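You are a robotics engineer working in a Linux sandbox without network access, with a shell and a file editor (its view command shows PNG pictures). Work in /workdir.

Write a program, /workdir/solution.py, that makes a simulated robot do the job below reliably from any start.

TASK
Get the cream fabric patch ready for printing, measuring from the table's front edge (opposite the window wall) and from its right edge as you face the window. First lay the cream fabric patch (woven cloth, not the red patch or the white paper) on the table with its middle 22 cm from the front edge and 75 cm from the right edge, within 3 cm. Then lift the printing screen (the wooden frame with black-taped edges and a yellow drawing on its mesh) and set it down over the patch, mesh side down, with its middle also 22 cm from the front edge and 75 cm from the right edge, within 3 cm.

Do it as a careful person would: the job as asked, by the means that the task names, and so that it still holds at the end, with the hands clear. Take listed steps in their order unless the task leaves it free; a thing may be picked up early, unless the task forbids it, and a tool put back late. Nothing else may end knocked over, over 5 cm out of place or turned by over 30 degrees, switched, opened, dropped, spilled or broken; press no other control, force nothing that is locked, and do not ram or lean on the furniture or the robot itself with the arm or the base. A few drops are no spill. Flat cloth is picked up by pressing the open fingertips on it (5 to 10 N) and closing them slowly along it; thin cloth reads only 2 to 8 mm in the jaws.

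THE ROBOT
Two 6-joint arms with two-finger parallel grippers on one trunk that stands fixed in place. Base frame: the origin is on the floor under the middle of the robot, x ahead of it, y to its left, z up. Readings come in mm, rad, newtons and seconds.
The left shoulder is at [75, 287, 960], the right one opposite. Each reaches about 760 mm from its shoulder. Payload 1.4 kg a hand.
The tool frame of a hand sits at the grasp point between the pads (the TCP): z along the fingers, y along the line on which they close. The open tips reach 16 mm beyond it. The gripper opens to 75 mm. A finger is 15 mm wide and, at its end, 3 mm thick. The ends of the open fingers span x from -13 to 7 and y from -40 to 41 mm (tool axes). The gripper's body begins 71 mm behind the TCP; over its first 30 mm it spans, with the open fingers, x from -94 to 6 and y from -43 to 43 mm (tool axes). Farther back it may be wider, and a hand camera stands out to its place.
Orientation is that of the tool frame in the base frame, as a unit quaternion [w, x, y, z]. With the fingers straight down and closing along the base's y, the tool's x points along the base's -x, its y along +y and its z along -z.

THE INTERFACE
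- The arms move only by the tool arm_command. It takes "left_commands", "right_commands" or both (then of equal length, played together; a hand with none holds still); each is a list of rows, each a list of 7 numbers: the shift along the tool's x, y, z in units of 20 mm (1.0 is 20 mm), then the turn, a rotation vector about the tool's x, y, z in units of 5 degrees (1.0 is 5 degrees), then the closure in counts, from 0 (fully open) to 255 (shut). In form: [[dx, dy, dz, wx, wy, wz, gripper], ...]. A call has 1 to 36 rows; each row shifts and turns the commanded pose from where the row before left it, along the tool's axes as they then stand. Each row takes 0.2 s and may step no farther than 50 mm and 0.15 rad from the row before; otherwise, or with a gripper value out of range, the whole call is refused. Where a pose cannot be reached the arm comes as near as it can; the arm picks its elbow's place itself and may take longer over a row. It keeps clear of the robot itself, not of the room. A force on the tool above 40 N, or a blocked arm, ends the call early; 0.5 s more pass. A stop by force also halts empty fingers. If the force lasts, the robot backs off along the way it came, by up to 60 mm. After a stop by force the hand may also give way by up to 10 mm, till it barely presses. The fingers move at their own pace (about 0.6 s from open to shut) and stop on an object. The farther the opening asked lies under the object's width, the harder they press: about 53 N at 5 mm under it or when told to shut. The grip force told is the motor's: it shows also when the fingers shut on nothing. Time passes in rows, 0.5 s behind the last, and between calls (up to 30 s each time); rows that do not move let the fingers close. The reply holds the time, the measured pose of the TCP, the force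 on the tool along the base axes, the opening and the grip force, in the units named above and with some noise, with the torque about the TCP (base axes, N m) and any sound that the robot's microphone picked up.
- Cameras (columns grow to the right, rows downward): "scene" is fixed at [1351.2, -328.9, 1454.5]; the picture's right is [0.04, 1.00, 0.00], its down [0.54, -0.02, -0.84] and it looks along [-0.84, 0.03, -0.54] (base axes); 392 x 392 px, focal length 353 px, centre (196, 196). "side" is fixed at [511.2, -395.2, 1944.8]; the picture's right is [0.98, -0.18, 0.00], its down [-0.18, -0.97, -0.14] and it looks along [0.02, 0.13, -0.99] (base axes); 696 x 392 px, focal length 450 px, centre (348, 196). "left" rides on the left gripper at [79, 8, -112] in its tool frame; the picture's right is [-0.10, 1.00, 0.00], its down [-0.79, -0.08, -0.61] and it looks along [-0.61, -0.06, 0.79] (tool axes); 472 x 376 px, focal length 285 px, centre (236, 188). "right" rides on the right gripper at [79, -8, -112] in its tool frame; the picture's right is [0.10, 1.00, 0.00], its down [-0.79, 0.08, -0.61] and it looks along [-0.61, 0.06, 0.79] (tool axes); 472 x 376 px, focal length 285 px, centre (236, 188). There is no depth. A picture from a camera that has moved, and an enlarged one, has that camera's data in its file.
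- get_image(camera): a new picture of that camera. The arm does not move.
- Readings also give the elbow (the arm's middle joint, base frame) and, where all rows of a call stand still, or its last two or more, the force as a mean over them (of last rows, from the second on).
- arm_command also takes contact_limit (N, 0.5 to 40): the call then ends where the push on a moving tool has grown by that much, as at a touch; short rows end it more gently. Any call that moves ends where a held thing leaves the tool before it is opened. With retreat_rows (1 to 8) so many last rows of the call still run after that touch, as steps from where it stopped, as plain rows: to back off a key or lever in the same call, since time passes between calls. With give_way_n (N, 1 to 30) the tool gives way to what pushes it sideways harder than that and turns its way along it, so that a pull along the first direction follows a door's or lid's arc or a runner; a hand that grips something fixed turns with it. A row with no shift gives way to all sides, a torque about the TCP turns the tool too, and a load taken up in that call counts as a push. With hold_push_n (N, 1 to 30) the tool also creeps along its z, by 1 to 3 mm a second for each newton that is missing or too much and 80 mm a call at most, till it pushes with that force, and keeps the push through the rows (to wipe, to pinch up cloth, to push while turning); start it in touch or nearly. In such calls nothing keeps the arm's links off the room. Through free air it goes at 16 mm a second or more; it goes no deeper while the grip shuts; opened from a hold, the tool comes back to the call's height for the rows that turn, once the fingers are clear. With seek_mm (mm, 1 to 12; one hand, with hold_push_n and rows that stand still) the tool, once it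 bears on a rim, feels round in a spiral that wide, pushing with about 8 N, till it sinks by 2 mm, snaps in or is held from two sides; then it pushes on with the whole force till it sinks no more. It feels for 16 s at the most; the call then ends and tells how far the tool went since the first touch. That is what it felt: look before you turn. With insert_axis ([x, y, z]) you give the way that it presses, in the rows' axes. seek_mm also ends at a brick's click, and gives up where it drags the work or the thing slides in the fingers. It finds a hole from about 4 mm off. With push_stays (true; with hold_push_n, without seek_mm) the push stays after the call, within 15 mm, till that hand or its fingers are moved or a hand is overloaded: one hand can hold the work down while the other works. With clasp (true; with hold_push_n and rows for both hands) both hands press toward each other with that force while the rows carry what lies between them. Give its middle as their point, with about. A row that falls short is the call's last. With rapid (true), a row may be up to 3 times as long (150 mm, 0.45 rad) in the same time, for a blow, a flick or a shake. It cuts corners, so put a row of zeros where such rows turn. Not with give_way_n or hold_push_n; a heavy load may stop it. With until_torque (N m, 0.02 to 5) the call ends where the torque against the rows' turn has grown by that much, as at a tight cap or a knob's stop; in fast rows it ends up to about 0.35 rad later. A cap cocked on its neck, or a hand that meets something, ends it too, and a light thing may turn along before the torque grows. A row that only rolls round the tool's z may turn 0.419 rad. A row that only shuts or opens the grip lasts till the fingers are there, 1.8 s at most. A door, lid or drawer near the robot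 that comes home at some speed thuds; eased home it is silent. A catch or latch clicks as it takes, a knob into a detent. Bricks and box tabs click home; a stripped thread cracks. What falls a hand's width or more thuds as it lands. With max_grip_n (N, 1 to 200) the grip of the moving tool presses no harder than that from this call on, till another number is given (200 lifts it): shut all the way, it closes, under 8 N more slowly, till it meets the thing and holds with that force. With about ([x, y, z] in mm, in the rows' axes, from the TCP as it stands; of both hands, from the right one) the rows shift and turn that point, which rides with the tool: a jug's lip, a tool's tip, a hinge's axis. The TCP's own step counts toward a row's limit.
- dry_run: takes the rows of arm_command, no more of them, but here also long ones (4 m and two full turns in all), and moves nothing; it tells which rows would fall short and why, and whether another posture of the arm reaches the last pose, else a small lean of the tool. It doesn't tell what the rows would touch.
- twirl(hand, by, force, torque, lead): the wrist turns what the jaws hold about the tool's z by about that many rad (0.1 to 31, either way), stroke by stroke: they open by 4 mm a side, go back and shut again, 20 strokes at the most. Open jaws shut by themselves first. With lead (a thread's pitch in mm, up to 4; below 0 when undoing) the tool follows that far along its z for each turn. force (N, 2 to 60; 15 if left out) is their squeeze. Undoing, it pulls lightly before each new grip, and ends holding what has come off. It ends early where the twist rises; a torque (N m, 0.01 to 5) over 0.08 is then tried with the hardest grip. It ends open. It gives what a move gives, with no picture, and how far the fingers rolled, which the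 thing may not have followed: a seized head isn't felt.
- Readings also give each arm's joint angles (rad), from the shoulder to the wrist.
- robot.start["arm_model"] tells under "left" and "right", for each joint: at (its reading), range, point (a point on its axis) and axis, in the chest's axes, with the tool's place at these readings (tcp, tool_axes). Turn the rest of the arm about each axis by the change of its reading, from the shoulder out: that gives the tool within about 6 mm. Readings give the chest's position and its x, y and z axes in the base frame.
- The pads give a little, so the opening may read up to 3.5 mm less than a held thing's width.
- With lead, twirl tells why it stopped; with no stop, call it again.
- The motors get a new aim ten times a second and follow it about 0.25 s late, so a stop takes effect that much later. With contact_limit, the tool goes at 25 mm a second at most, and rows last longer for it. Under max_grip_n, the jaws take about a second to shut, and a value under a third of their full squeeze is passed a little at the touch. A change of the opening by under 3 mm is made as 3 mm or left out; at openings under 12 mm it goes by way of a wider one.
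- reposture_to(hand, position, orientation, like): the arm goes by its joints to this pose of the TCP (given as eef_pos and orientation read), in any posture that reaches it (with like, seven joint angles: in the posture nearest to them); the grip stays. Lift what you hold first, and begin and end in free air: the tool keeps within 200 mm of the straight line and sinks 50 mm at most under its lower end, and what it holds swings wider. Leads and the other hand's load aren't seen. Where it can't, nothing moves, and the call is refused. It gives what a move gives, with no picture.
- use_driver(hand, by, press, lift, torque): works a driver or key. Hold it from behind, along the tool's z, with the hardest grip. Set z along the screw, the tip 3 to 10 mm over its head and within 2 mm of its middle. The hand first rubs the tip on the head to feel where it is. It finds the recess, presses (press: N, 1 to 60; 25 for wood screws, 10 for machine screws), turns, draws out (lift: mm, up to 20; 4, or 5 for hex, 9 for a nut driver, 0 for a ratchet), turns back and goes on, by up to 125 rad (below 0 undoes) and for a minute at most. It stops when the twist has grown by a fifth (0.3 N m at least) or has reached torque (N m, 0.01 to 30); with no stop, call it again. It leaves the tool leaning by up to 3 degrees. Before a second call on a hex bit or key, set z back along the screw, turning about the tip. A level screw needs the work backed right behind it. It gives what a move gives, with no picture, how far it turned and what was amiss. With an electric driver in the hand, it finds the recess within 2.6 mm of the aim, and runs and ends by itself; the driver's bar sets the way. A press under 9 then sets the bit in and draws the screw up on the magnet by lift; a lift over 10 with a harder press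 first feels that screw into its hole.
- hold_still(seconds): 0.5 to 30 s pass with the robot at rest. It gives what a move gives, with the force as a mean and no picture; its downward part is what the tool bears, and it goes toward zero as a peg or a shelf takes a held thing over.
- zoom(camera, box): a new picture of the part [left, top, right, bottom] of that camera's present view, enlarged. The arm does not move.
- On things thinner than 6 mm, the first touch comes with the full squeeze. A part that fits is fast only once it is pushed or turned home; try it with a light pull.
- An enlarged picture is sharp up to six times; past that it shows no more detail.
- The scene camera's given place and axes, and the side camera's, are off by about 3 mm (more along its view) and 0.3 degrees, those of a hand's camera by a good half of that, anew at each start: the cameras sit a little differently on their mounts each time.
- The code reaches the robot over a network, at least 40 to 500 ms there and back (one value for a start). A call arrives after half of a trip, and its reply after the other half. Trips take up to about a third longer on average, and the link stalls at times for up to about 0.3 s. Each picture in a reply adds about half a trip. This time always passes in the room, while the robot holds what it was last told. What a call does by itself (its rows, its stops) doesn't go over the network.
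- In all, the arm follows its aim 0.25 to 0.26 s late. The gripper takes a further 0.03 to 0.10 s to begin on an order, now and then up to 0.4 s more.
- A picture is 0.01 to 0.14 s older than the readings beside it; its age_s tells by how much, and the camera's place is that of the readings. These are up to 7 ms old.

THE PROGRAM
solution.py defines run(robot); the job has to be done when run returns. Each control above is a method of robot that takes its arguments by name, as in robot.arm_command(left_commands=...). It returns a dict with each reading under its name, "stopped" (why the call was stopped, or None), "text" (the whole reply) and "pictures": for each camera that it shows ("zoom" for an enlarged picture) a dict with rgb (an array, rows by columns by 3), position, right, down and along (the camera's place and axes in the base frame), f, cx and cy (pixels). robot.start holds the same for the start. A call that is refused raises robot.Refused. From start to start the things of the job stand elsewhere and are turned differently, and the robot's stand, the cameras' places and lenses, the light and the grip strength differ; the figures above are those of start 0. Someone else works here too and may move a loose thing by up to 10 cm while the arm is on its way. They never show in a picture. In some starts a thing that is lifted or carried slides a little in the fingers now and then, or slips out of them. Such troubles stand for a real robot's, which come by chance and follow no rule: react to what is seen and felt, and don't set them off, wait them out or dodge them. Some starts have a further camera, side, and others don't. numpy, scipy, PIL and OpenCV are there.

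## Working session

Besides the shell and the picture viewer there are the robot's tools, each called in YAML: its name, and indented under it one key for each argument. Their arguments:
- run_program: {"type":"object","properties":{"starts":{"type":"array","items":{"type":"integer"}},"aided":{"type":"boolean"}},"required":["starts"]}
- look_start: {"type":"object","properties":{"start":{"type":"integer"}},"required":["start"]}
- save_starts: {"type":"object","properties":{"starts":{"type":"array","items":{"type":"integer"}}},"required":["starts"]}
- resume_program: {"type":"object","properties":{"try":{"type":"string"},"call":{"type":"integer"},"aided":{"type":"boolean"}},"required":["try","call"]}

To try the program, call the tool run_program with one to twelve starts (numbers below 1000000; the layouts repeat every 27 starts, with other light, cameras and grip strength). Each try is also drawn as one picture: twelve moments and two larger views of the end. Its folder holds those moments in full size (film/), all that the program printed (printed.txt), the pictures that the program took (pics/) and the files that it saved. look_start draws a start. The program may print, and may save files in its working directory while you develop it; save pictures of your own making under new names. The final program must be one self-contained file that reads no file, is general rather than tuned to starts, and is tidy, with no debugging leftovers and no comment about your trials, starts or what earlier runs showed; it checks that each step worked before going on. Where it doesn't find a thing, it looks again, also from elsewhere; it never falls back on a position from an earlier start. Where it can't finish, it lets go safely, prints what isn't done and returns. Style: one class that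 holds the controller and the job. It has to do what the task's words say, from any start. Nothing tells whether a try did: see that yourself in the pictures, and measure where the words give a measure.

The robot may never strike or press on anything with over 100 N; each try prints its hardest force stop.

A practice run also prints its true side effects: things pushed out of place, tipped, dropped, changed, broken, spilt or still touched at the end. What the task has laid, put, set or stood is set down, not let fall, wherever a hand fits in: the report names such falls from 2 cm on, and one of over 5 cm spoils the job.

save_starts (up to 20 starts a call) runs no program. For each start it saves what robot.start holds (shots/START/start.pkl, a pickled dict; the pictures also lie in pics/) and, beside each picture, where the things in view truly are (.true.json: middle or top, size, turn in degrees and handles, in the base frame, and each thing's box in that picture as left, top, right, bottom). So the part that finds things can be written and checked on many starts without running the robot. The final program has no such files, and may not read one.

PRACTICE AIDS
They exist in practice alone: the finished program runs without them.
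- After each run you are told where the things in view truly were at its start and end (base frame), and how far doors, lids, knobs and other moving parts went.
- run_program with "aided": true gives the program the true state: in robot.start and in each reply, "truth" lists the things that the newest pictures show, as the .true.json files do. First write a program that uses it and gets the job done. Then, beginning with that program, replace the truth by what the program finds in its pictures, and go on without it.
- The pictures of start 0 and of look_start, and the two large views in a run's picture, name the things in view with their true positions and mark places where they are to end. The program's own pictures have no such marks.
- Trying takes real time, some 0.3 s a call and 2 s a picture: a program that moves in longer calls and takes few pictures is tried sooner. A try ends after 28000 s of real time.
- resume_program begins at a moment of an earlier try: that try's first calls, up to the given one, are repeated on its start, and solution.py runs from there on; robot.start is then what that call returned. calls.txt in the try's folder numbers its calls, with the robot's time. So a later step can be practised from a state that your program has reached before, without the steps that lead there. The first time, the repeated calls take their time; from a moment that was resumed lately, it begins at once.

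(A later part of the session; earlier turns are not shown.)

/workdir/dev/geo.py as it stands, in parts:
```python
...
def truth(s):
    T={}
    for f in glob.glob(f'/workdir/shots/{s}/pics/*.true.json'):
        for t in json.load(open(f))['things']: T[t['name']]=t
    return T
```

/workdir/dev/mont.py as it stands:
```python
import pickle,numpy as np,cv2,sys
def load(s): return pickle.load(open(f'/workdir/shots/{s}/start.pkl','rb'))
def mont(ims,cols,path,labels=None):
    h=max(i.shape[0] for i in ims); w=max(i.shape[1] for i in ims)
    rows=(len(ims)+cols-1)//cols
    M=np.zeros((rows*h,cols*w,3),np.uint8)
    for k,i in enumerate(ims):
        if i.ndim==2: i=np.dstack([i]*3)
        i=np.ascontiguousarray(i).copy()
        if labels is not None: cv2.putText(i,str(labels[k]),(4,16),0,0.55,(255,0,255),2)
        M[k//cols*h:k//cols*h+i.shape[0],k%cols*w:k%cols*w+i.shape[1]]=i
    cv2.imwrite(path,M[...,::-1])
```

View /workdir/dev/v/a.png

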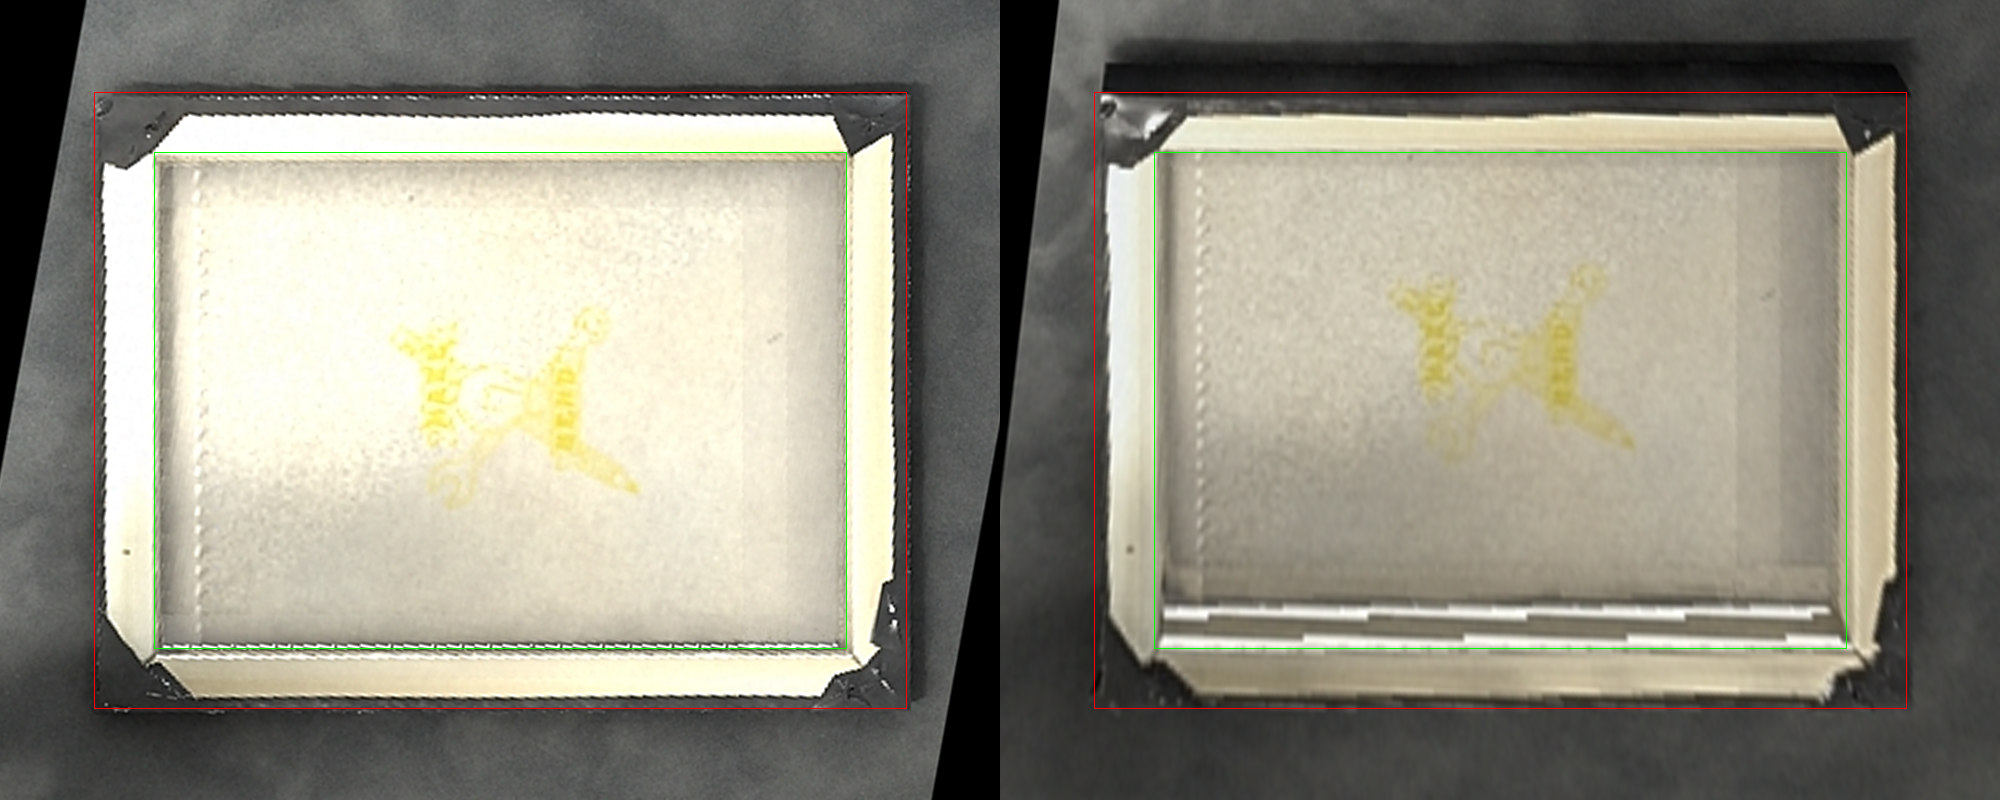

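View /workdir/dev/v/b.png

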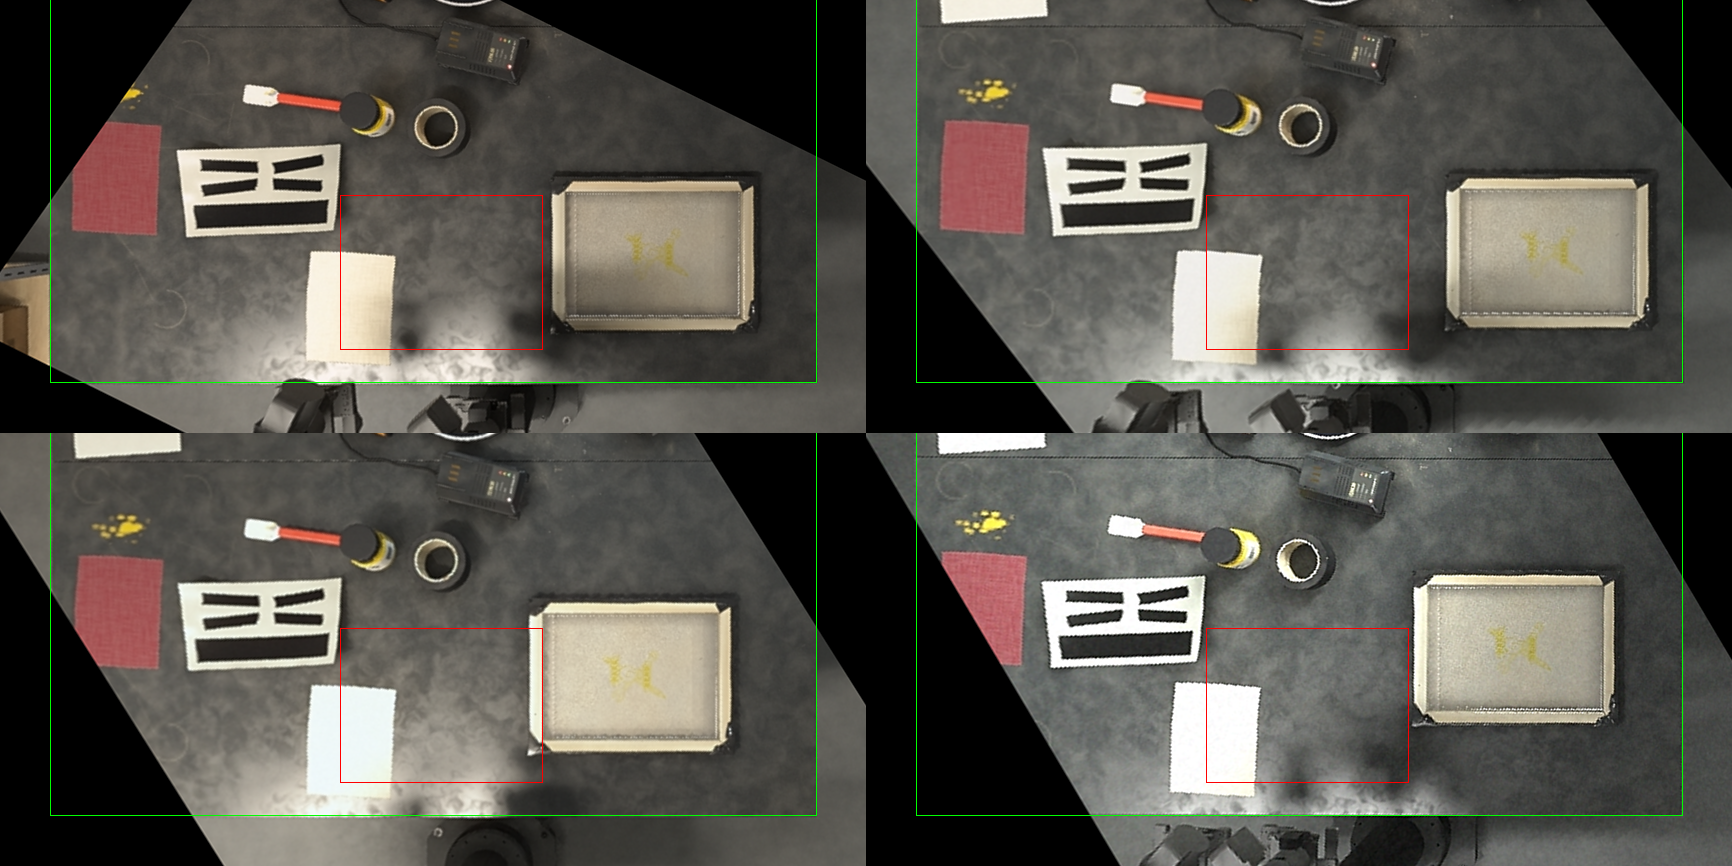

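```bash
cd /workdir; cat > dev/kin.py <<'E'
import numpy as np, pickle
from scipy.spatial.transform import Rotation as Rot
class Arm:
    def __init__(s,start,hand):
        m=start['arm_model'][hand]; keep=[i for i,a in enumerate(m['axis']) if np.linalg.norm(a)>0]
        s.keep=keep
        s.at=np.array(m['at'])[keep]; s.rng=np.array(m['range'])[keep]
        s.pt=np.array(m['point'])[keep]+start['chest position']; s.ax=np.array(m['axis'])[keep]; s.ax/=np.linalg.norm(s.ax,axis=1)[:,None]
        s.tcp=np.array(m['tcp'])+start['chest position']; s.R=Rot.from_matrix(np.array(m['tool_axes']).T).as_matrix()
    def fk(s,q):
        R=np.eye(3); t=np.zeros(3); P=[];A=[]
        Rs=Rot.from_rotvec(s.ax*(q-s.at)[:,None]).as_matrix()
        for i in range(6):
            P.append(R@s.pt[i]+t); A.append(R@s.ax[i])
            t=R@(s.pt[i]-Rs[i]@s.pt[i])+t; R=R@Rs[i]
        p=R@s.tcp+t; P=np.array(P);A=np.array(A)
        J=np.vstack([np.cross(A,p-P).T,A.T*200])
        return p,R@s.R,J
    def ik(s,p,R,q=None):
        q=s.at.copy() if q is None else q.copy()
        for i in range(40):
            pp,RR,J=s.fk(q)
            e=np.r_[p-pp,Rot.from_matrix(R@RR.T).as_rotvec()*200]
            if np.linalg.norm(e)<0.2: break
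            dq=J.T@np.linalg.solve(J@J.T+25*np.eye(6),e)
            dq*=min(1,0.4/np.abs(dq).max())
            q=np.clip(q+dq,s.rng[:,0],s.rng[:,1])
        return q,np.linalg.norm(e)
DOWN=np.diag([-1.,1,-1])
def ori(yaw,tilt=0,roll=0):
    # yaw about base z; tilt>0: fingers point to heading (camera goes down)
    return Rot.from_euler('z',yaw,degrees=True).as_matrix()@Rot.from_euler('y',-tilt,degrees=True).as_matrix()@Rot.from_euler('x',roll,degrees=True).as_matrix()@DOWN
E
cat > dev/t1.py <<'E'
import sys; sys.path.insert(0,'dev')
from kin import *; from mont import load; from geo import truth
d=load(0); Rr=Arm(d,'right'); L=Arm(d,'left')
print(ori(0,20)[:,2])
# max radial reach vs tilt and height
for tilt in [0,10,20,30,40]:
    out=[]
    for z in [866,900,950,1000,1050,1100]:
        q=None; ok=[]
        for r in range(200,800,10):
            q2,e=Rr.ik(np.array([60+r,-300,z]),ori(0,tilt),q)
            if e<1: ok.append(r); q=q2
        out.append((z,ok[0],ok[-1]) if ok else (z,None))
    print(tilt,out)
for s in range(27):
    T=truth(s); c=np.array(T['printing screen']['centre']); t=T['work table']['centre']; g=np.array([t[0]-665+220,t[1]-766+750,859])
    res=[]
    for yaw in (90,-90):
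      for cc in (c,g):
        ok=[tl for tl in (-30,-20,-10,0,10,20,30) if all(Rr.ik(cc+[-139,0,dz],ori(yaw,tl))[1]<1 for dz in (10,50))]
        res.append(ok)
    print(s,c,g,res)
E
python3 dev/t1.py
```

```text
[ 0.34202014  0.         -0.93969262]
0 [(866, 200, 460), (900, 200, 450), (950, 200, 410), (1000, 200, 350), (1050, None), (1100, None)]
10 [(866, 200, 510), (900, 200, 500), (950, 200, 470), (1000, 200, 430), (1050, 200, 360), (1100, None)]
20 [(866, 200, 550), (900, 200, 540), (950, 200, 520), (1000, 200, 490), (1050, 200, 450), (1100, 200, 360)]
30 [(866, 200, 600), (900, 200, 590), (950, 200, 570), (1000, 200, 540), (1050, 200, 500), (1100, 200, 460)]
40 [(866, 200, 640), (900, 200, 630), (950, 200, 610), (1000, 200, 590), (1050, 200, 560), (1100, 200, 520)]
0 [ 618. -456.  859.] [570. -12. 859.] [[-30, -20, -10, 0, 10, 20], [10, 20, 30], [-10, 0, 10, 20, 30], [-30]]
1 [ 493. -386.  859.] [570. -12. 859.] [[-30, -20, -10, 0, 10, 20, 30], [10, 20, 30], [-30, -20, -10, 0, 10, 20, 30], [-30]]
2 [ 622. -327.  859.] [520.  38. 859.] [[-30, -20, -10, 0, 10, 20, 30], [10, 20, 30], [-30, -20, -10, 0, 10, 20, 30], []]
3 [ 558. -384.  859.] [520.  38. 859.] [[-30, -20, -10, 0, 10, 20, 30], [10, 20, 30], [-30, -20, -10, 0, 10, 20, 30], []]
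4 [ 584. -418.  859.] [570.  38. 859.] [[-30, -20, -10, 0, 10, 20, 30], [20, 30], [-30, -20, -10, 0, 10, 20, 30], []]
5 [ 612. -491.  859.] [570. -12. 859.] [[-30, -20, -10, 0, 10], [10, 20, 30], [0, 10, 20, 30], [-30]]
6 [ 682. -440.  859.] [620. -62. 859.] [[-30, -20, -10], [10, 20, 30], [20, 30], [-30, -20, -10, 0]]
7 [ 540. -408.  859.] [620.  38. 859.] [[-30, -20, -10, 0, 10, 20, 30], [30], [-30, -20, -10, 0, 10, 20, 30], []]
8 [ 556. -426.  859.] [520. -62. 859.] [[-30, -20, -10, 0, 10, 20], [-10, 0, 10, 20, 30], [-30, -20, -10, 0, 10, 20, 30], [-30, -20, -10]]
9 [ 635. -431.  859.] [520. -12. 859.] [[-30, -20, -10, 0, 10, 20], [0, 10, 20, 30], [-10, 0, 10, 20, 30], []]
10 [ 575. -351.  859.] [520.  38. 859.] [[-30, -20, -10, 0, 10, 20, 30], [10, 20, 30], [-30, -20, -10, 0, 10, 20, 30], []]
11 [ 482. -329.  859.] [570. -12. 859.] [[-30, -20, -10, 0, 10, 20, 30], [10, 20, 30], [-30, -20, -10, 0, 10, 20, 30], [-30]]
12 [ 626. -524.  859.] [570. -62. 859.] [[-30, -20, -10, 0], [0, 10, 20, 30], [10, 20, 30], [-30, -20, -10, 0]]
13 [ 632. -445.  859.] [570. -62. 859.] [[-30, -20, -10, 0, 10], [0, 10, 20, 30], [0, 10, 20, 30], [-30, -20, -10, 0]]
14 [ 485. -425.  859.] [520.  38. 859.] [[-30, -20, -10, 0, 10, 20], [10, 20, 30], [-30, -20, -10, 0, 10, 20, 30], []]
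15 [ 639. -326.  859.] [520. -12. 859.] [[-30, -20, -10, 0, 10, 20, 30], [0, 10, 20, 30], [-30, -20, -10, 0, 10, 20, 30], []]
16 [ 546. -308.  859.] [570.  38. 859.] [[-30, -20, -10, 0, 10, 20, 30], [20, 30], [-30, -20, -10, 0, 10, 20, 30], []]
17 [ 544. -481.  859.] [570. -62. 859.] [[-30, -20, -10, 0, 10], [0, 10, 20, 30], [-20, -10, 0, 10, 20, 30], [-30, -20, -10, 0]]
18 [ 565. -395.  859.] [570. -12. 859.] [[-30, -20, -10, 0, 10, 20, 30], [10, 20, 30], [-30, -20, -10, 0, 10, 20, 30], [-30]]
19 [ 573. -422.  859.] [570.  38. 859.] [[-30, -20, -10, 0, 10, 20, 30], [20, 30], [-30, -20, -10, 0, 10, 20, 30], []]
20 [ 529. -505.  859.] [570. -62. 859.] [[-30, -20, -10, 0], [0, 10, 20, 30], [-20, -10, 0, 10, 20, 30], [-30, -20, -10, 0]]
21 [ 590. -468.  859.] [620. -12. 859.] [[-30, -20, -10, 0, 10, 20], [20, 30], [-10, 0, 10, 20, 30], [-30, -20, -10]]
22 [ 709. -379.  859.] [570. -12. 859.] [[], [10, 20, 30], [], [-30]]
23 [ 630. -456.  859.] [570. -12. 859.] [[-30, -20, -10, 0, 10], [10, 20, 30], [0, 10, 20, 30], [-30]]
24 [ 537. -367.  859.] [520. -62. 859.] [[-30, -20, -10, 0, 10, 20, 30], [-10, 0, 10, 20, 30], [-30, -20, -10, 0, 10, 20, 30], [-30, -20, -10]]
25 [ 600. -393.  859.] [570. -62. 859.] [[-30, -20, -10, 0, 10, 20, 30], [0, 10, 20, 30], [-30, -20, -10, 0, 10, 20, 30], [-30, -20, -10, 0]]
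26 [ 654. -495.  859.] [570. -62. 859.] [[-30, -20, -10, 0], [0, 10, 20, 30], [20, 30], [-30, -20, -10, 0]]
```

```bash
cd /workdir; cat > dev/lib0.py <<'E'
import numpy as np, pickle, time, cv2
from scipy.spatial.transform import Rotation as Rot
np.set_printoptions(precision=1,suppress=True,linewidth=200)
DOWN=np.diag([-1.,1,-1])
def rot(a,d): return Rot.from_euler(a,d,degrees=True).as_matrix()
def ori(yaw,tilt=0,roll=0): return rot('z',yaw)@rot('y',-tilt)@rot('x',roll)@DOWN
def qmat(q): return Rot.from_quat([q[1],q[2],q[3],q[0]]).as_matrix()
def proj(p,P):
    d=np.asarray(P,float)-p['position']; z=d@p['along']
    return np.stack([p['cx']+p['f']*(d@p['right'])/z,p['cy']+p['f']*(d@p['down'])/z],-1)
class B:
    def __init__(s,robot):
        s.robot=robot; s.r=dict(robot.start); s.cmd={h:s.pose(h) for h in('left','right')}; s.grip={'left':0,'right':0}
        s.cams=dict(robot.start.get('pictures',{})); s.truth={}; s.upd(robot.start)
    def upd(s,r):
        s.r.update(r)
        t=r.get('truth') or []
        if isinstance(t,dict): t=t.get('things',[])
        for x in t: s.truth[x['name']]=x
    def pose(s,h): return np.array(s.r[h+'_eef_pos'],float),qmat(s.r[h+'_orientation'])
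    def log(s,h,tag):
        p,R=s.pose(h); cp,cR=s.cmd[h]
        extra=[l for l in s.r['text'].split('\n') if not l.startswith(('left_','right_','chest','clock')) and 'joints allow' not in l]
        print(f"[{s.r['clock']}] {tag} {h} p={p} dp={p-cp} dR={np.degrees(Rot.from_matrix(R@cR.T).as_rotvec())} F={np.array(s.r[h+'_contact_force'])} M={s.r[h+'_moment']} w={s.r[h+'_grip_width']} gf={s.r[h+'_grip_force']} stop={s.r['stopped']} {extra}")
    def rows(s,h,way,step=30,turn=0.1,grip=None,tail=0):
        g=s.grip[h] if grip is None else grip; s.grip[h]=g
        p0,R0=s.cmd[h]; rows=[]
        for p1,R1 in way:
            p1=np.array(p1,float); R1=R0 if R1 is None else R1
            w=Rot.from_matrix(R0.T@R1).as_rotvec()
            n=int(max(1,np.ceil(np.linalg.norm(p1-p0)/step),np.ceil(np.linalg.norm(w)/turn)))
            for i in range(n):
                Ri=R0@Rot.from_rotvec(w*i/n).as_matrix()
                rows.append([*(Ri.T@(p1-p0)/n/20),*(np.degrees(w)/n/5),g])
            p0,R0=p1,R1
        s.cmd[h]=(p0,R0)
        return [[float(x) for x in r] for r in rows+[[0]*6+[g]]*tail]
    def send(s,h,rows,tag,**kw):
        for i in range(0,len(rows),36):
            r=s.robot.arm_command(**{h+'_commands':rows[i:i+36]},**kw); s.upd(r)
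            if r['stopped']: break
        s.log(h,tag)
        if r['stopped'] or 'out of reach' in r['text'] or 'hold_push_n' in kw: s.cmd[h]=s.pose(h)
        return r
    def go(s,h,p,R=None,step=30,turn=0.1,grip=None,tail=0,tag='go',**kw):
        return s.send(h,s.rows(h,[(p,R)],step,turn,grip,tail),tag,**kw)
    def by(s,h,d,**kw): return s.go(h,s.cmd[h][0]+np.array(d,float),None,**kw)
    def img(s,c):
        r=s.robot.get_image(camera=c); s.upd(r); return r['pictures'][c]
    def zoom(s,c,P,rad):
        p=s.cams[c]; uv=proj(p,P); d=(np.array(P)-p['position'])@p['along']; k=p['f']*rad/d; H,W=p['rgb'].shape[:2]
        r=s.robot.zoom(camera=c,box=[int(max(0,uv[0]-k)),int(max(0,uv[1]-k)),int(min(W,uv[0]+k)),int(min(H,uv[1]+k))]); s.upd(r); return r['pictures']['zoom']
    def tr(s,n): print('   truth',{k:v for k,v in s.truth[n].items() if k not in('box','corners','size')})
E
cat > dev/e1.py <<'E'
def run(robot):
    b=B(robot); h='right'
    c=np.array(b.truth['printing screen']['centre']); g=c+[-139,0,0]
    R=ori(90,10)
    b.go(h,[330,-300,970],ori(30,10))
    b.go(h,[g[0],g[1],930],R,tail=1)
    b.img(h); b.zoom('scene',g+[0,0,40],120)
    b.go(h,[g[0],g[1],895],R)
    b.go(h,[g[0],g[1],850],R,step=3,contact_limit=6,tag='touch')
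    b.by(h,[0,0,0],tail=2)
    b.img(h); b.zoom('scene',g+[0,0,20],80)
    b.by(h,[0,0,0],grip=255,tail=2,tag='shut')
    b.img(h); b.zoom('scene',g+[0,0,20],80); b.tr('printing screen')
    b.by(h,[0,0,20],step=4,tail=2,tag='lift')
    b.img('scene'); b.tr('printing screen')
    b.by(h,[0,0,25],step=4,tail=2,tag='lift')
    b.img(h); b.zoom('scene',c,260); b.tr('printing screen')
    b.upd(robot.hold_still(seconds=5)); b.log(h,'hold')
    b.img('scene'); b.tr('printing screen')
    b.by(h,[0,0,-60],step=3,contact_limit=6,tag='down')
    b.img('scene'); b.tr('printing screen')
    b.by(h,[0,0,0],grip=0,tail=2,tag='open')
    b.by(h,[0,0,50],tail=2,tag='up')
    b.img('scene'); b.tr('printing screen')
E
cat dev/lib0.py dev/e1.py > solution.py
```

```text
(no output)
```

run_program:
  starts: [0]
  aided: true

```text
start 0: the program ran to its end; ended at 37 s after 24 calls; force stops 0; side effects: none; picture: runs/004_start0/film.png
truly, at the start (base frame, mm): fabric patch middle [501.0, 171.0, 851.0], its own corners [[387.0, 90.0, 851.0], [605.0, 79.0, 851.0], [614.0, 249.0, 851.0], [396.0, 259.0, 851.0]], 100% lying open; work table middle [1015.0, 4.0, 425.0], turned -90.0 degrees; printing screen middle [618.0, -456.0, 859.0], turned -90.0 degrees
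truly, at the end (base frame, mm): fabric patch middle [501.0, 171.0, 851.0], its own corners [[387.0, 90.0, 851.0], [605.0, 79.0, 851.0], [614.0, 249.0, 851.0], [396.0, 259.0, 851.0]], 100% lying open; work table middle [1015.0, 4.0, 425.0], turned -90.0 degrees; printing screen middle [600.0, -458.0, 859.0], turned -92.0 degrees
he commanded pose now lies on the row's line, as far along as the tool got"]
[13.0] go right p=[ 479.1 -455.   870.9] dp=[-0.7  0.2  0.1] dR=[0.1 0.2 0. ] F=[-4.6  1.5 -0.9] M=[-0.03, -0.07, 0.01] w=74.9 gf=0.1 stop=None []
[16.1] shut right p=[ 481.4 -455.   873.6] dp=[1.6 0.2 2.8] dR=[ 0.1 -0.3  0.4] F=[-5.9  3.3 -0.7] M=[-0.1, -0.29, 0.07] w=28.5 gf=53.2 stop=None []
   truth {'name': 'printing screen', 'centre': [620.0, -458.0, 860.0], 'yaw': -91.0, 'tilt': 0, 'foot_top_z': [850.0, 869.0]}
[19.7] lift right p=[ 478.3 -454.1  884.1] dp=[-1.5  1.1 -6.7] dR=[0.5 0.9 0.5] F=[-4.2  2.3 -2.6] M=[-0.09, -0.09, 0.04] w=28.5 gf=53.0 stop=None []
   truth {'name': 'printing screen', 'centre': [616.0, -458.0, 865.0], 'yaw': -91.0, 'tilt': 2, 'foot_top_z': [850.0, 880.0]}
[23.2] lift right p=[ 466.1 -451.2  906. ] dp=[-13.7   4.   -9.8] dR=[1.1 4.  0.2] F=[-6.9  1.9 -5.4] M=[0.0, 0.38, 0.04] w=28.5 gf=53.5 stop=None []
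   truth {'name': 'printing screen', 'centre': [601.0, -456.0, 877.0], 'yaw': -92.0, 'tilt': 6, 'foot_top_z': [850.0, 904.0]}
[30.6] hold right p=[ 466.4 -451.4  906.1] dp=[-13.4   3.8  -9.7] dR=[1.1 3.9 0.2] F=[-4.5  2.2 -5.1] M=[0.01, 0.36, 0.08] w=28.5 gf=53.4 stop=None []
   truth {'name': 'printing screen', 'centre': [601.0, -457.0, 877.0], 'yaw': -92.0, 'tilt': 6, 'foot_top_z': [850.0, 904.0]}
[32.6] down right p=[ 465.6 -451.5  903.3] dp=[-14.2   3.7  47.5] dR=[1.  4.2 0.2] F=[-3.3  1.3 -2.2] M=[-0.1, -0.07, 0.0] w=28.5 gf=53.3 stop=stopped in row 3 (right hand): the force on the tool changed by as much as was asked; the commanded pose now lies on the row's line, as far along as the tool got ["stopped in row 3 (right hand): the force on the tool changed by as much as was asked; the commanded pose now lies on the row's line, as far along as the tool got"]
   truth {'name': 'printing screen', 'centre': [602.0, -458.0, 875.0], 'yaw': -92.0, 'tilt': 6, 'foot_top_z': [850.0, 901.0]}
[35.1] open right p=[ 466.  -451.3  903.4] dp=[0.4 0.2 0.1] dR=[ 0.  -0.   0.2] F=[ 1.5 -1.5  0.5] M=[-0.04, 0.02, -0.03] w=74.9 gf=0.1 stop=None []
[36.5] up right p=[ 465.2 -451.   930.3] dp=[ -0.4   0.5 -23. ] dR=[-0.1 -0.1  0.2] F=[-3.9  1.  -2.2] M=[-0.01, -0.02, 0.05] w=74.9 gf=0.0 stop=None ['right hand out of reach, approached as far as the arm can: row 2 (row 2: joint 4 at its end (1 is at the shoulder); short by 21.0 mm and 0.0 rad)']
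   truth {'name': 'printing screen', 'centre': [600.0, -458.0, 859.0], 'yaw': -92.0, 'tilt': 0, 'foot_top_z': [850.0, 868.0]}
```

```bash
cd /workdir; head -8 runs/004_start0/printed.txt | cut -c1-420; cat > dev/pm.py <<'E'
import sys,glob; sys.path.insert(0,'/workdir/dev')
from mont import *
d=glob.glob('/workdir/runs/'+sys.argv[1]+'*')[0]
fs=sorted(f for f in glob.glob(d+'/pics/*.png') if '/000_' not in f)
cols=int(sys.argv[2]) if len(sys.argv)>2 else 4
if len(sys.argv)>3:
    a,b=map(int,sys.argv[3].split(':')); fs=[f for f in fs if a<=int(f.split('/')[-1][:3])<=b]
ims=[cv2.imread(f)[...,::-1] for f in fs]
ims=[i if i.shape[1]<500 else cv2.resize(i,None,fx=.68,fy=.68,interpolation=cv2.INTER_AREA) for i in ims]
mont(ims,cols,'/workdir/dev/v/a.png',[f.split('/')[-1][:-4] for f in fs])
E
python3 dev/pm.py 004 4 0:10
```

```text
[2.0] go right p=[ 330.7 -300.5  969.8] dp=[ 0.7 -0.5 -0.2] dR=[-0.3  0.4 -0.1] F=[2.3 0.4 1.4] M=[-0.06, 0.1, -0.08] w=74.9 gf=0.1 stop=None []
[5.3] go right p=[ 478.  -454.   931.8] dp=[-1.   2.   1.8] dR=[-0.  -0.6 -0.1] F=[-5.7  3.3 -1.3] M=[0.01, -0.03, -0.04] w=74.9 gf=0.1 stop=None []
[7.9] go right p=[ 479.6 -455.   900.6] dp=[0.6 1.  5.6] dR=[-0.1 -0.6 -0.1] F=[-4.   1.6  1. ] M=[0.03, 0.0, -0.03] w=74.9 gf=0.0 stop=None []
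[11.5] touch right p=[ 479.8 -455.2  870.8] dp=[ 0.8  0.8 20.8] dR=[-0.1 -0.5 -0.1] F=[-1.8  0.7  0.3] M=[-0.02, -0.01, -0.03] w=74.9 gf=0.1 stop=stopped in row 13 (right hand): the force on the tool changed by as much as was asked; the commanded pose now lies on the row's line, as far along as the tool got ["stopped in row 13 (right hand): the force on the tool changed by as much as was asked; the commanded pose now
[13.0] go right p=[ 479.1 -455.   870.9] dp=[-0.7  0.2  0.1] dR=[0.1 0.2 0. ] F=[-4.6  1.5 -0.9] M=[-0.03, -0.07, 0.01] w=74.9 gf=0.1 stop=None []
[16.1] shut right p=[ 481.4 -455.   873.6] dp=[1.6 0.2 2.8] dR=[ 0.1 -0.3  0.4] F=[-5.9  3.3 -0.7] M=[-0.1, -0.29, 0.07] w=28.5 gf=53.2 stop=None []
   truth {'name': 'printing screen', 'centre': [620.0, -458.0, 860.0], 'yaw': -91.0, 'tilt': 0, 'foot_top_z': [850.0, 869.0]}
[19.7] lift right p=[ 478.3 -454.1  884.1] dp=[-1.5  1.1 -6.7] dR=[0.5 0.9 0.5] F=[-4.2  2.3 -2.6] M=[-0.09, -0.09, 0.04] w=28.5 gf=53.0 stop=None []
```

View /workdir/dev/v/a.png

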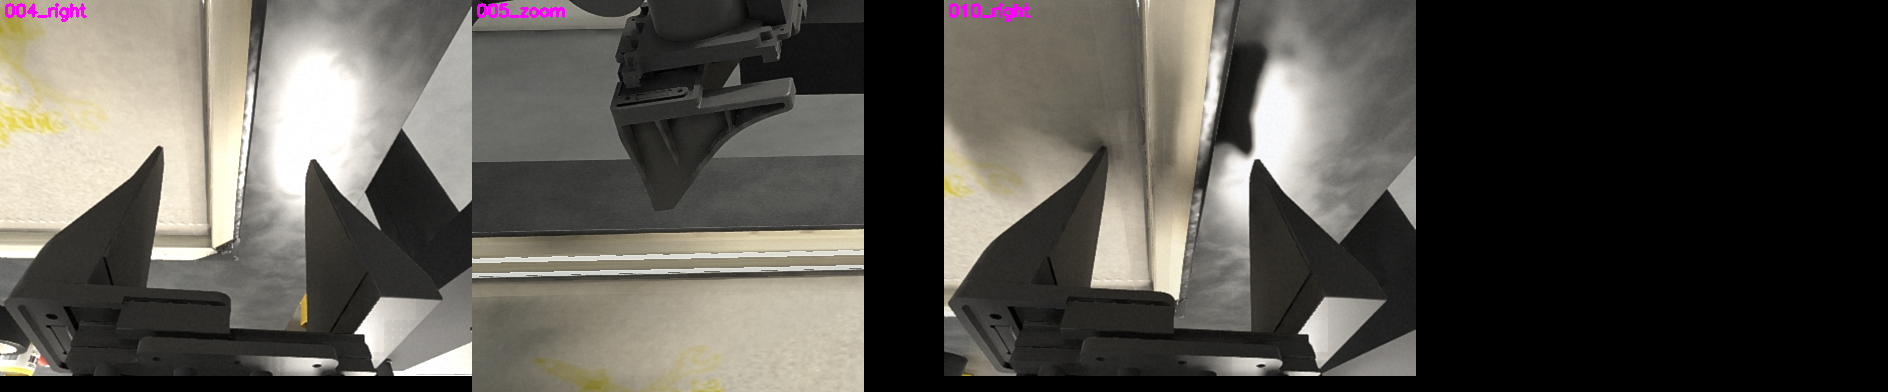

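```bash
cd /workdir; ls runs/004_start0/pics/*.png; python3 dev/pm.py 004 3 11:24
```

```text
runs/004_start0/pics/000_left.png
runs/004_start0/pics/000_right.png
runs/004_start0/pics/000_scene.png
runs/004_start0/pics/000_side.png
runs/004_start0/pics/004_right.png
runs/004_start0/pics/005_zoom.png
runs/004_start0/pics/010_right.png
runs/004_start0/pics/011_zoom.png
runs/004_start0/pics/013_right.png
runs/004_start0/pics/015_zoom.png
runs/004_start0/pics/017_scene.png
runs/004_start0/pics/019_right.png
runs/004_start0/pics/020_zoom.png
runs/004_start0/pics/023_scene.png
runs/004_start0/pics/025_scene.png
runs/004_start0/pics/028_scene.png
```

View /workdir/dev/v/a.png

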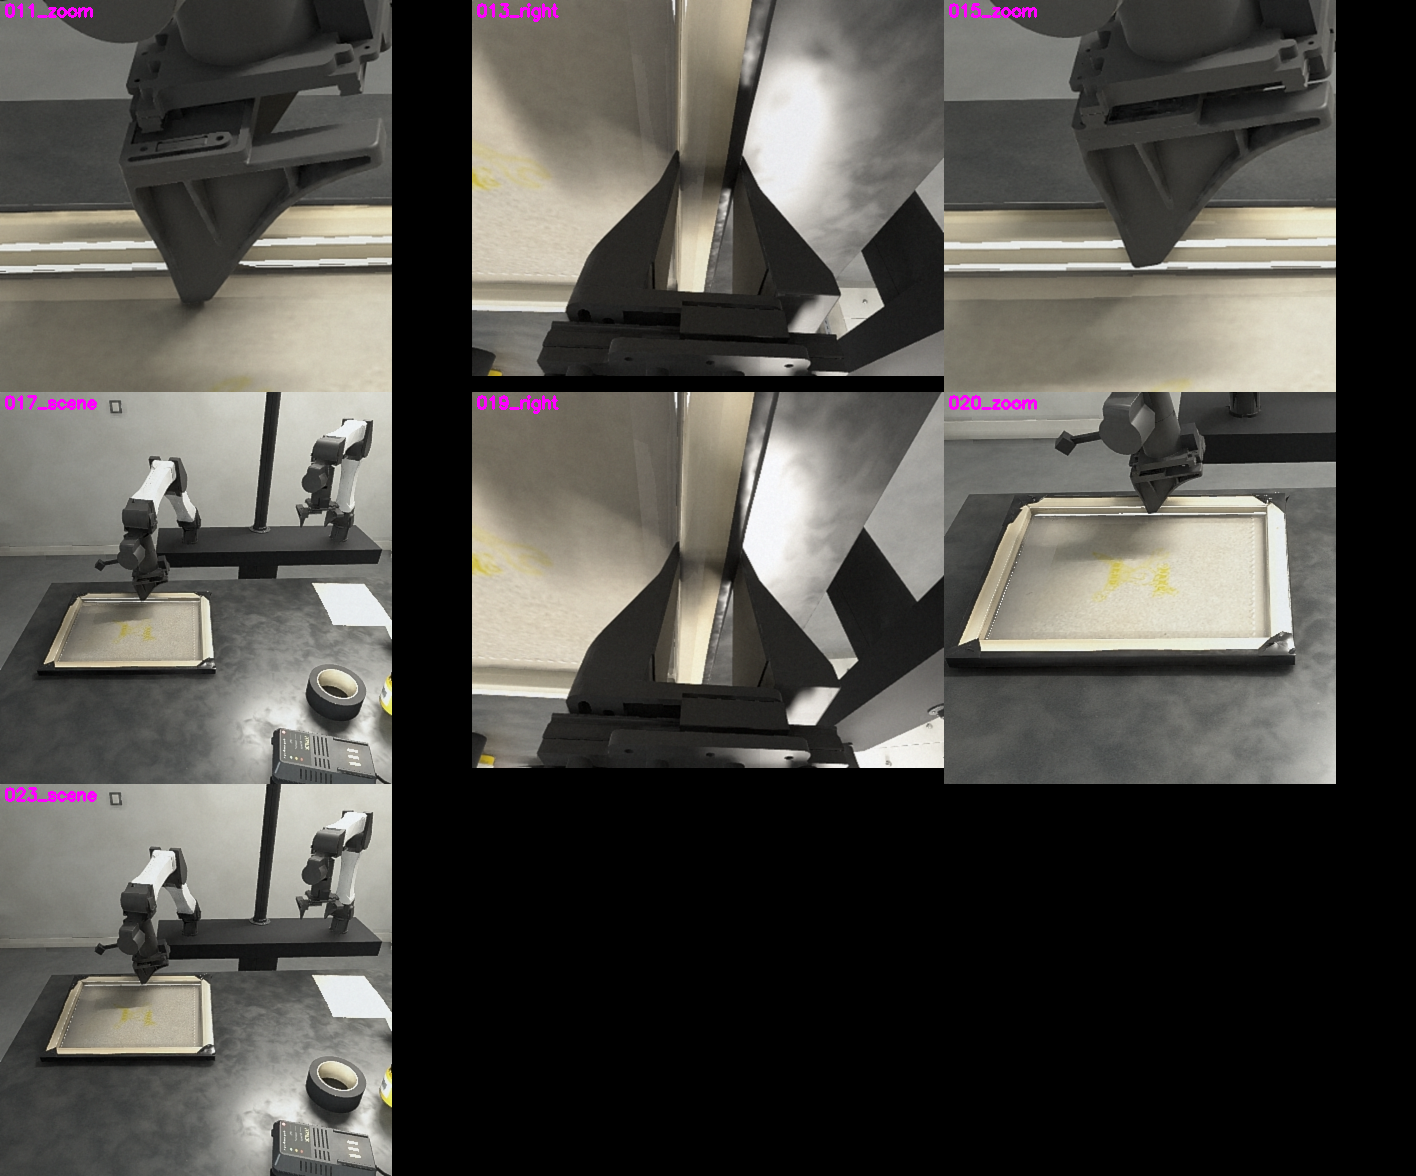

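```bash
cd /workdir; cat > dev/e2.py <<'E'
def servo(b,h,p,R,n=2,**kw):
    for i in range(n):
        mp,mR=b.pose(h); cp,cR=b.cmd[h]
        b.go(h,cp+(p-mp),R@mR.T@cR,tag='servo',**kw)
def run(robot):
    b=B(robot); h='right'
    c=np.array(b.truth['printing screen']['centre']); g=c+[-139,0,0]
    R=ori(90,15)
    b.go(h,[330,-300,970],ori(30,10))
    b.go(h,[g[0],g[1],920],R)
    b.go(h,[g[0],g[1],890],R)
    b.go(h,[g[0],g[1],850],R,step=3,contact_limit=6,tag='touch')
    b.by(h,[0,0,0],grip=255,tail=2,tag='shut')
    p0,R0=b.pose(h)
    b.img(h); b.tr('printing screen')
    for dz,ro in [(10,2),(20,4),(30,4),(30,6),(30,4),(20,3)]:
        servo(b,h,p0+[0,0,dz],rot('y',-ro)@R0,step=4,turn=0.02)
        print(dz,ro,b.pose(h)[0]-p0,np.degrees(Rot.from_matrix(b.pose(h)[1]@R0.T).as_rotvec()))
        b.img('scene'); b.tr('printing screen')
    b.img(h)
    # swing
    servo(b,h,p0+[-40,100,30],rot('z',10)@rot('y',-4)@R0,step=10,turn=0.02)
    b.img('scene'); b.tr('printing screen')
    b.img(h)
    b.upd(robot.hold_still(seconds=10)); b.log(h,'hold')
    b.img('scene'); b.tr('printing screen')
    for i in range(4):
        b.by(h,[0,0,-10],step=3,tag='down',tail=2)
        b.img('scene'); b.tr('printing screen')
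    for i in range(4):
        b.go(h,b.cmd[h][0],rot('y',3)@b.cmd[h][1],turn=0.02,tag='roll',tail=2)
        b.img('scene'); b.tr('printing screen')
    b.by(h,[0,0,0],grip=0,tail=2,tag='open')
    b.by(h,[0,0,50],tail=2,tag='up')
    b.img('scene'); b.tr('printing screen')
E
cat dev/lib0.py dev/e2.py > solution.py
```

```text
(no output)
```

run_program:
  starts: [0]
  aided: true

```text
start 0: the program ran to its end; ended at 76 s after 50 calls; force stops 0; side effects: none; picture: runs/005_start0/film.png
truly, at the start (base frame, mm): fabric patch middle [501.0, 171.0, 851.0], its own corners [[387.0, 90.0, 851.0], [605.0, 79.0, 851.0], [614.0, 249.0, 851.0], [396.0, 259.0, 851.0]], 100% lying open; work table middle [1015.0, 4.0, 425.0], turned -90.0 degrees; printing screen middle [618.0, -456.0, 859.0], turned -90.0 degrees
truly, at the end (base frame, mm): fabric patch middle [501.0, 171.0, 851.0], its own corners [[387.0, 90.0, 851.0], [605.0, 79.0, 851.0], [614.0, 249.0, 851.0], [396.0, 259.0, 851.0]], 100% lying open; work table middle [1015.0, 4.0, 425.0], turned -90.0 degrees; printing screen middle [600.0, -340.0, 859.0], turned -81.0 degrees
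ame': 'printing screen', 'centre': [576.0, -340.0, 884.0], 'yaw': -82.0, 'tilt': 2, 'foot_top_z': [869.0, 899.0]}
[55.8] down right p=[ 441.7 -355.3  888. ] dp=[-16.9  -1.6 -10.5] dR=[ 0.3  5.1 -0.7] F=[ 2.1 -1.  -1.8] M=[-0.04, 0.48, 0.02] w=28.5 gf=53.3 stop=None []
   truth {'name': 'printing screen', 'centre': [577.0, -340.0, 878.0], 'yaw': -82.0, 'tilt': 2, 'foot_top_z': [862.0, 895.0]}
[58.6] down right p=[ 442.3 -355.4  881.4] dp=[-16.3  -1.7  -7.1] dR=[ 0.2  4.6 -0.7] F=[ 0.2 -0.7 -1.2] M=[-0.01, 0.49, 0.04] w=28.5 gf=53.5 stop=None []
   truth {'name': 'printing screen', 'centre': [577.0, -340.0, 873.0], 'yaw': -82.0, 'tilt': 3, 'foot_top_z': [855.0, 892.0]}
[61.2] down right p=[ 441.8 -355.   874.3] dp=[-16.8  -1.3  -4.2] dR=[ 0.3  4.5 -0.7] F=[-0.1 -0.8 -0.2] M=[0.05, 0.52, 0.05] w=28.5 gf=53.0 stop=None []
   truth {'name': 'printing screen', 'centre': [577.0, -340.0, 866.0], 'yaw': -82.0, 'tilt': 2, 'foot_top_z': [850.0, 881.0]}
[63.7] roll right p=[ 442.3 -355.5  873.1] dp=[-16.3  -1.8  -5.4] dR=[ 0.1  3.9 -0.9] F=[-6.   1.2 -1.9] M=[-0.06, 0.34, 0.01] w=28.5 gf=53.0 stop=None []
   truth {'name': 'printing screen', 'centre': [578.0, -340.0, 859.0], 'yaw': -82.0, 'tilt': 0, 'foot_top_z': [850.0, 868.0]}
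[66.2] roll right p=[ 451.5 -356.4  875.4] dp=[-7.1 -2.7 -3.1] dR=[ 0.2  1.7 -0.5] F=[-4.7  1.  -2.2] M=[-0.08, 0.03, -0.04] w=28.5 gf=53.1 stop=None []
   truth {'name': 'printing screen', 'centre': [587.0, -340.0, 860.0], 'yaw': -81.0, 'tilt': 0, 'foot_top_z': [850.0, 871.0]}
[68.8] roll right p=[ 457.6 -356.4  878.8] dp=[-1.  -2.7  0.3] dR=[-0.  -0.1 -0.2] F=[-5.5  0.3 -2. ] M=[0.02, -0.15, -0.06] w=28.5 gf=53.0 stop=None []
   truth {'name': 'printing screen', 'centre': [594.0, -340.0, 862.0], 'yaw': -81.0, 'tilt': 1, 'foot_top_z': [850.0, 874.0]}
[71.2] roll right p=[ 464.  -355.9  881.6] dp=[ 5.4 -2.2  3.1] dR=[-0.  -1.9 -0. ] F=[-4.9  0.2 -1.3] M=[0.04, -0.38, -0.02] w=28.5 gf=53.4 stop=None []
   truth {'name': 'printing screen', 'centre': [601.0, -340.0, 864.0], 'yaw': -81.0, 'tilt': 2, 'foot_top_z': [850.0, 878.0]}
[73.7] open right p=[ 458.6 -355.   880.9] dp=[ 0.  -1.3  2.4] dR=[ 0.3 -0.4 -0.1] F=[-4.9  0.7  0. ] M=[0.02, -0.04, 0.03] w=74.9 gf=0.1 stop=None []
[75.6] up right p=[ 456.9 -354.8  921.3] dp=[-1.7 -1.1 -7.2] dR=[ 0.4  1.  -0. ] F=[ 0.4 -0.1 -1.5] M=[0.01, -0.02, 0.02] w=74.9 gf=0.0 stop=None []
   truth {'name': 'printing screen', 'centre': [600.0, -340.0, 859.0], 'yaw': -81.0, 'tilt': 0, 'foot_top_z': [850.0, 868.0]}
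```

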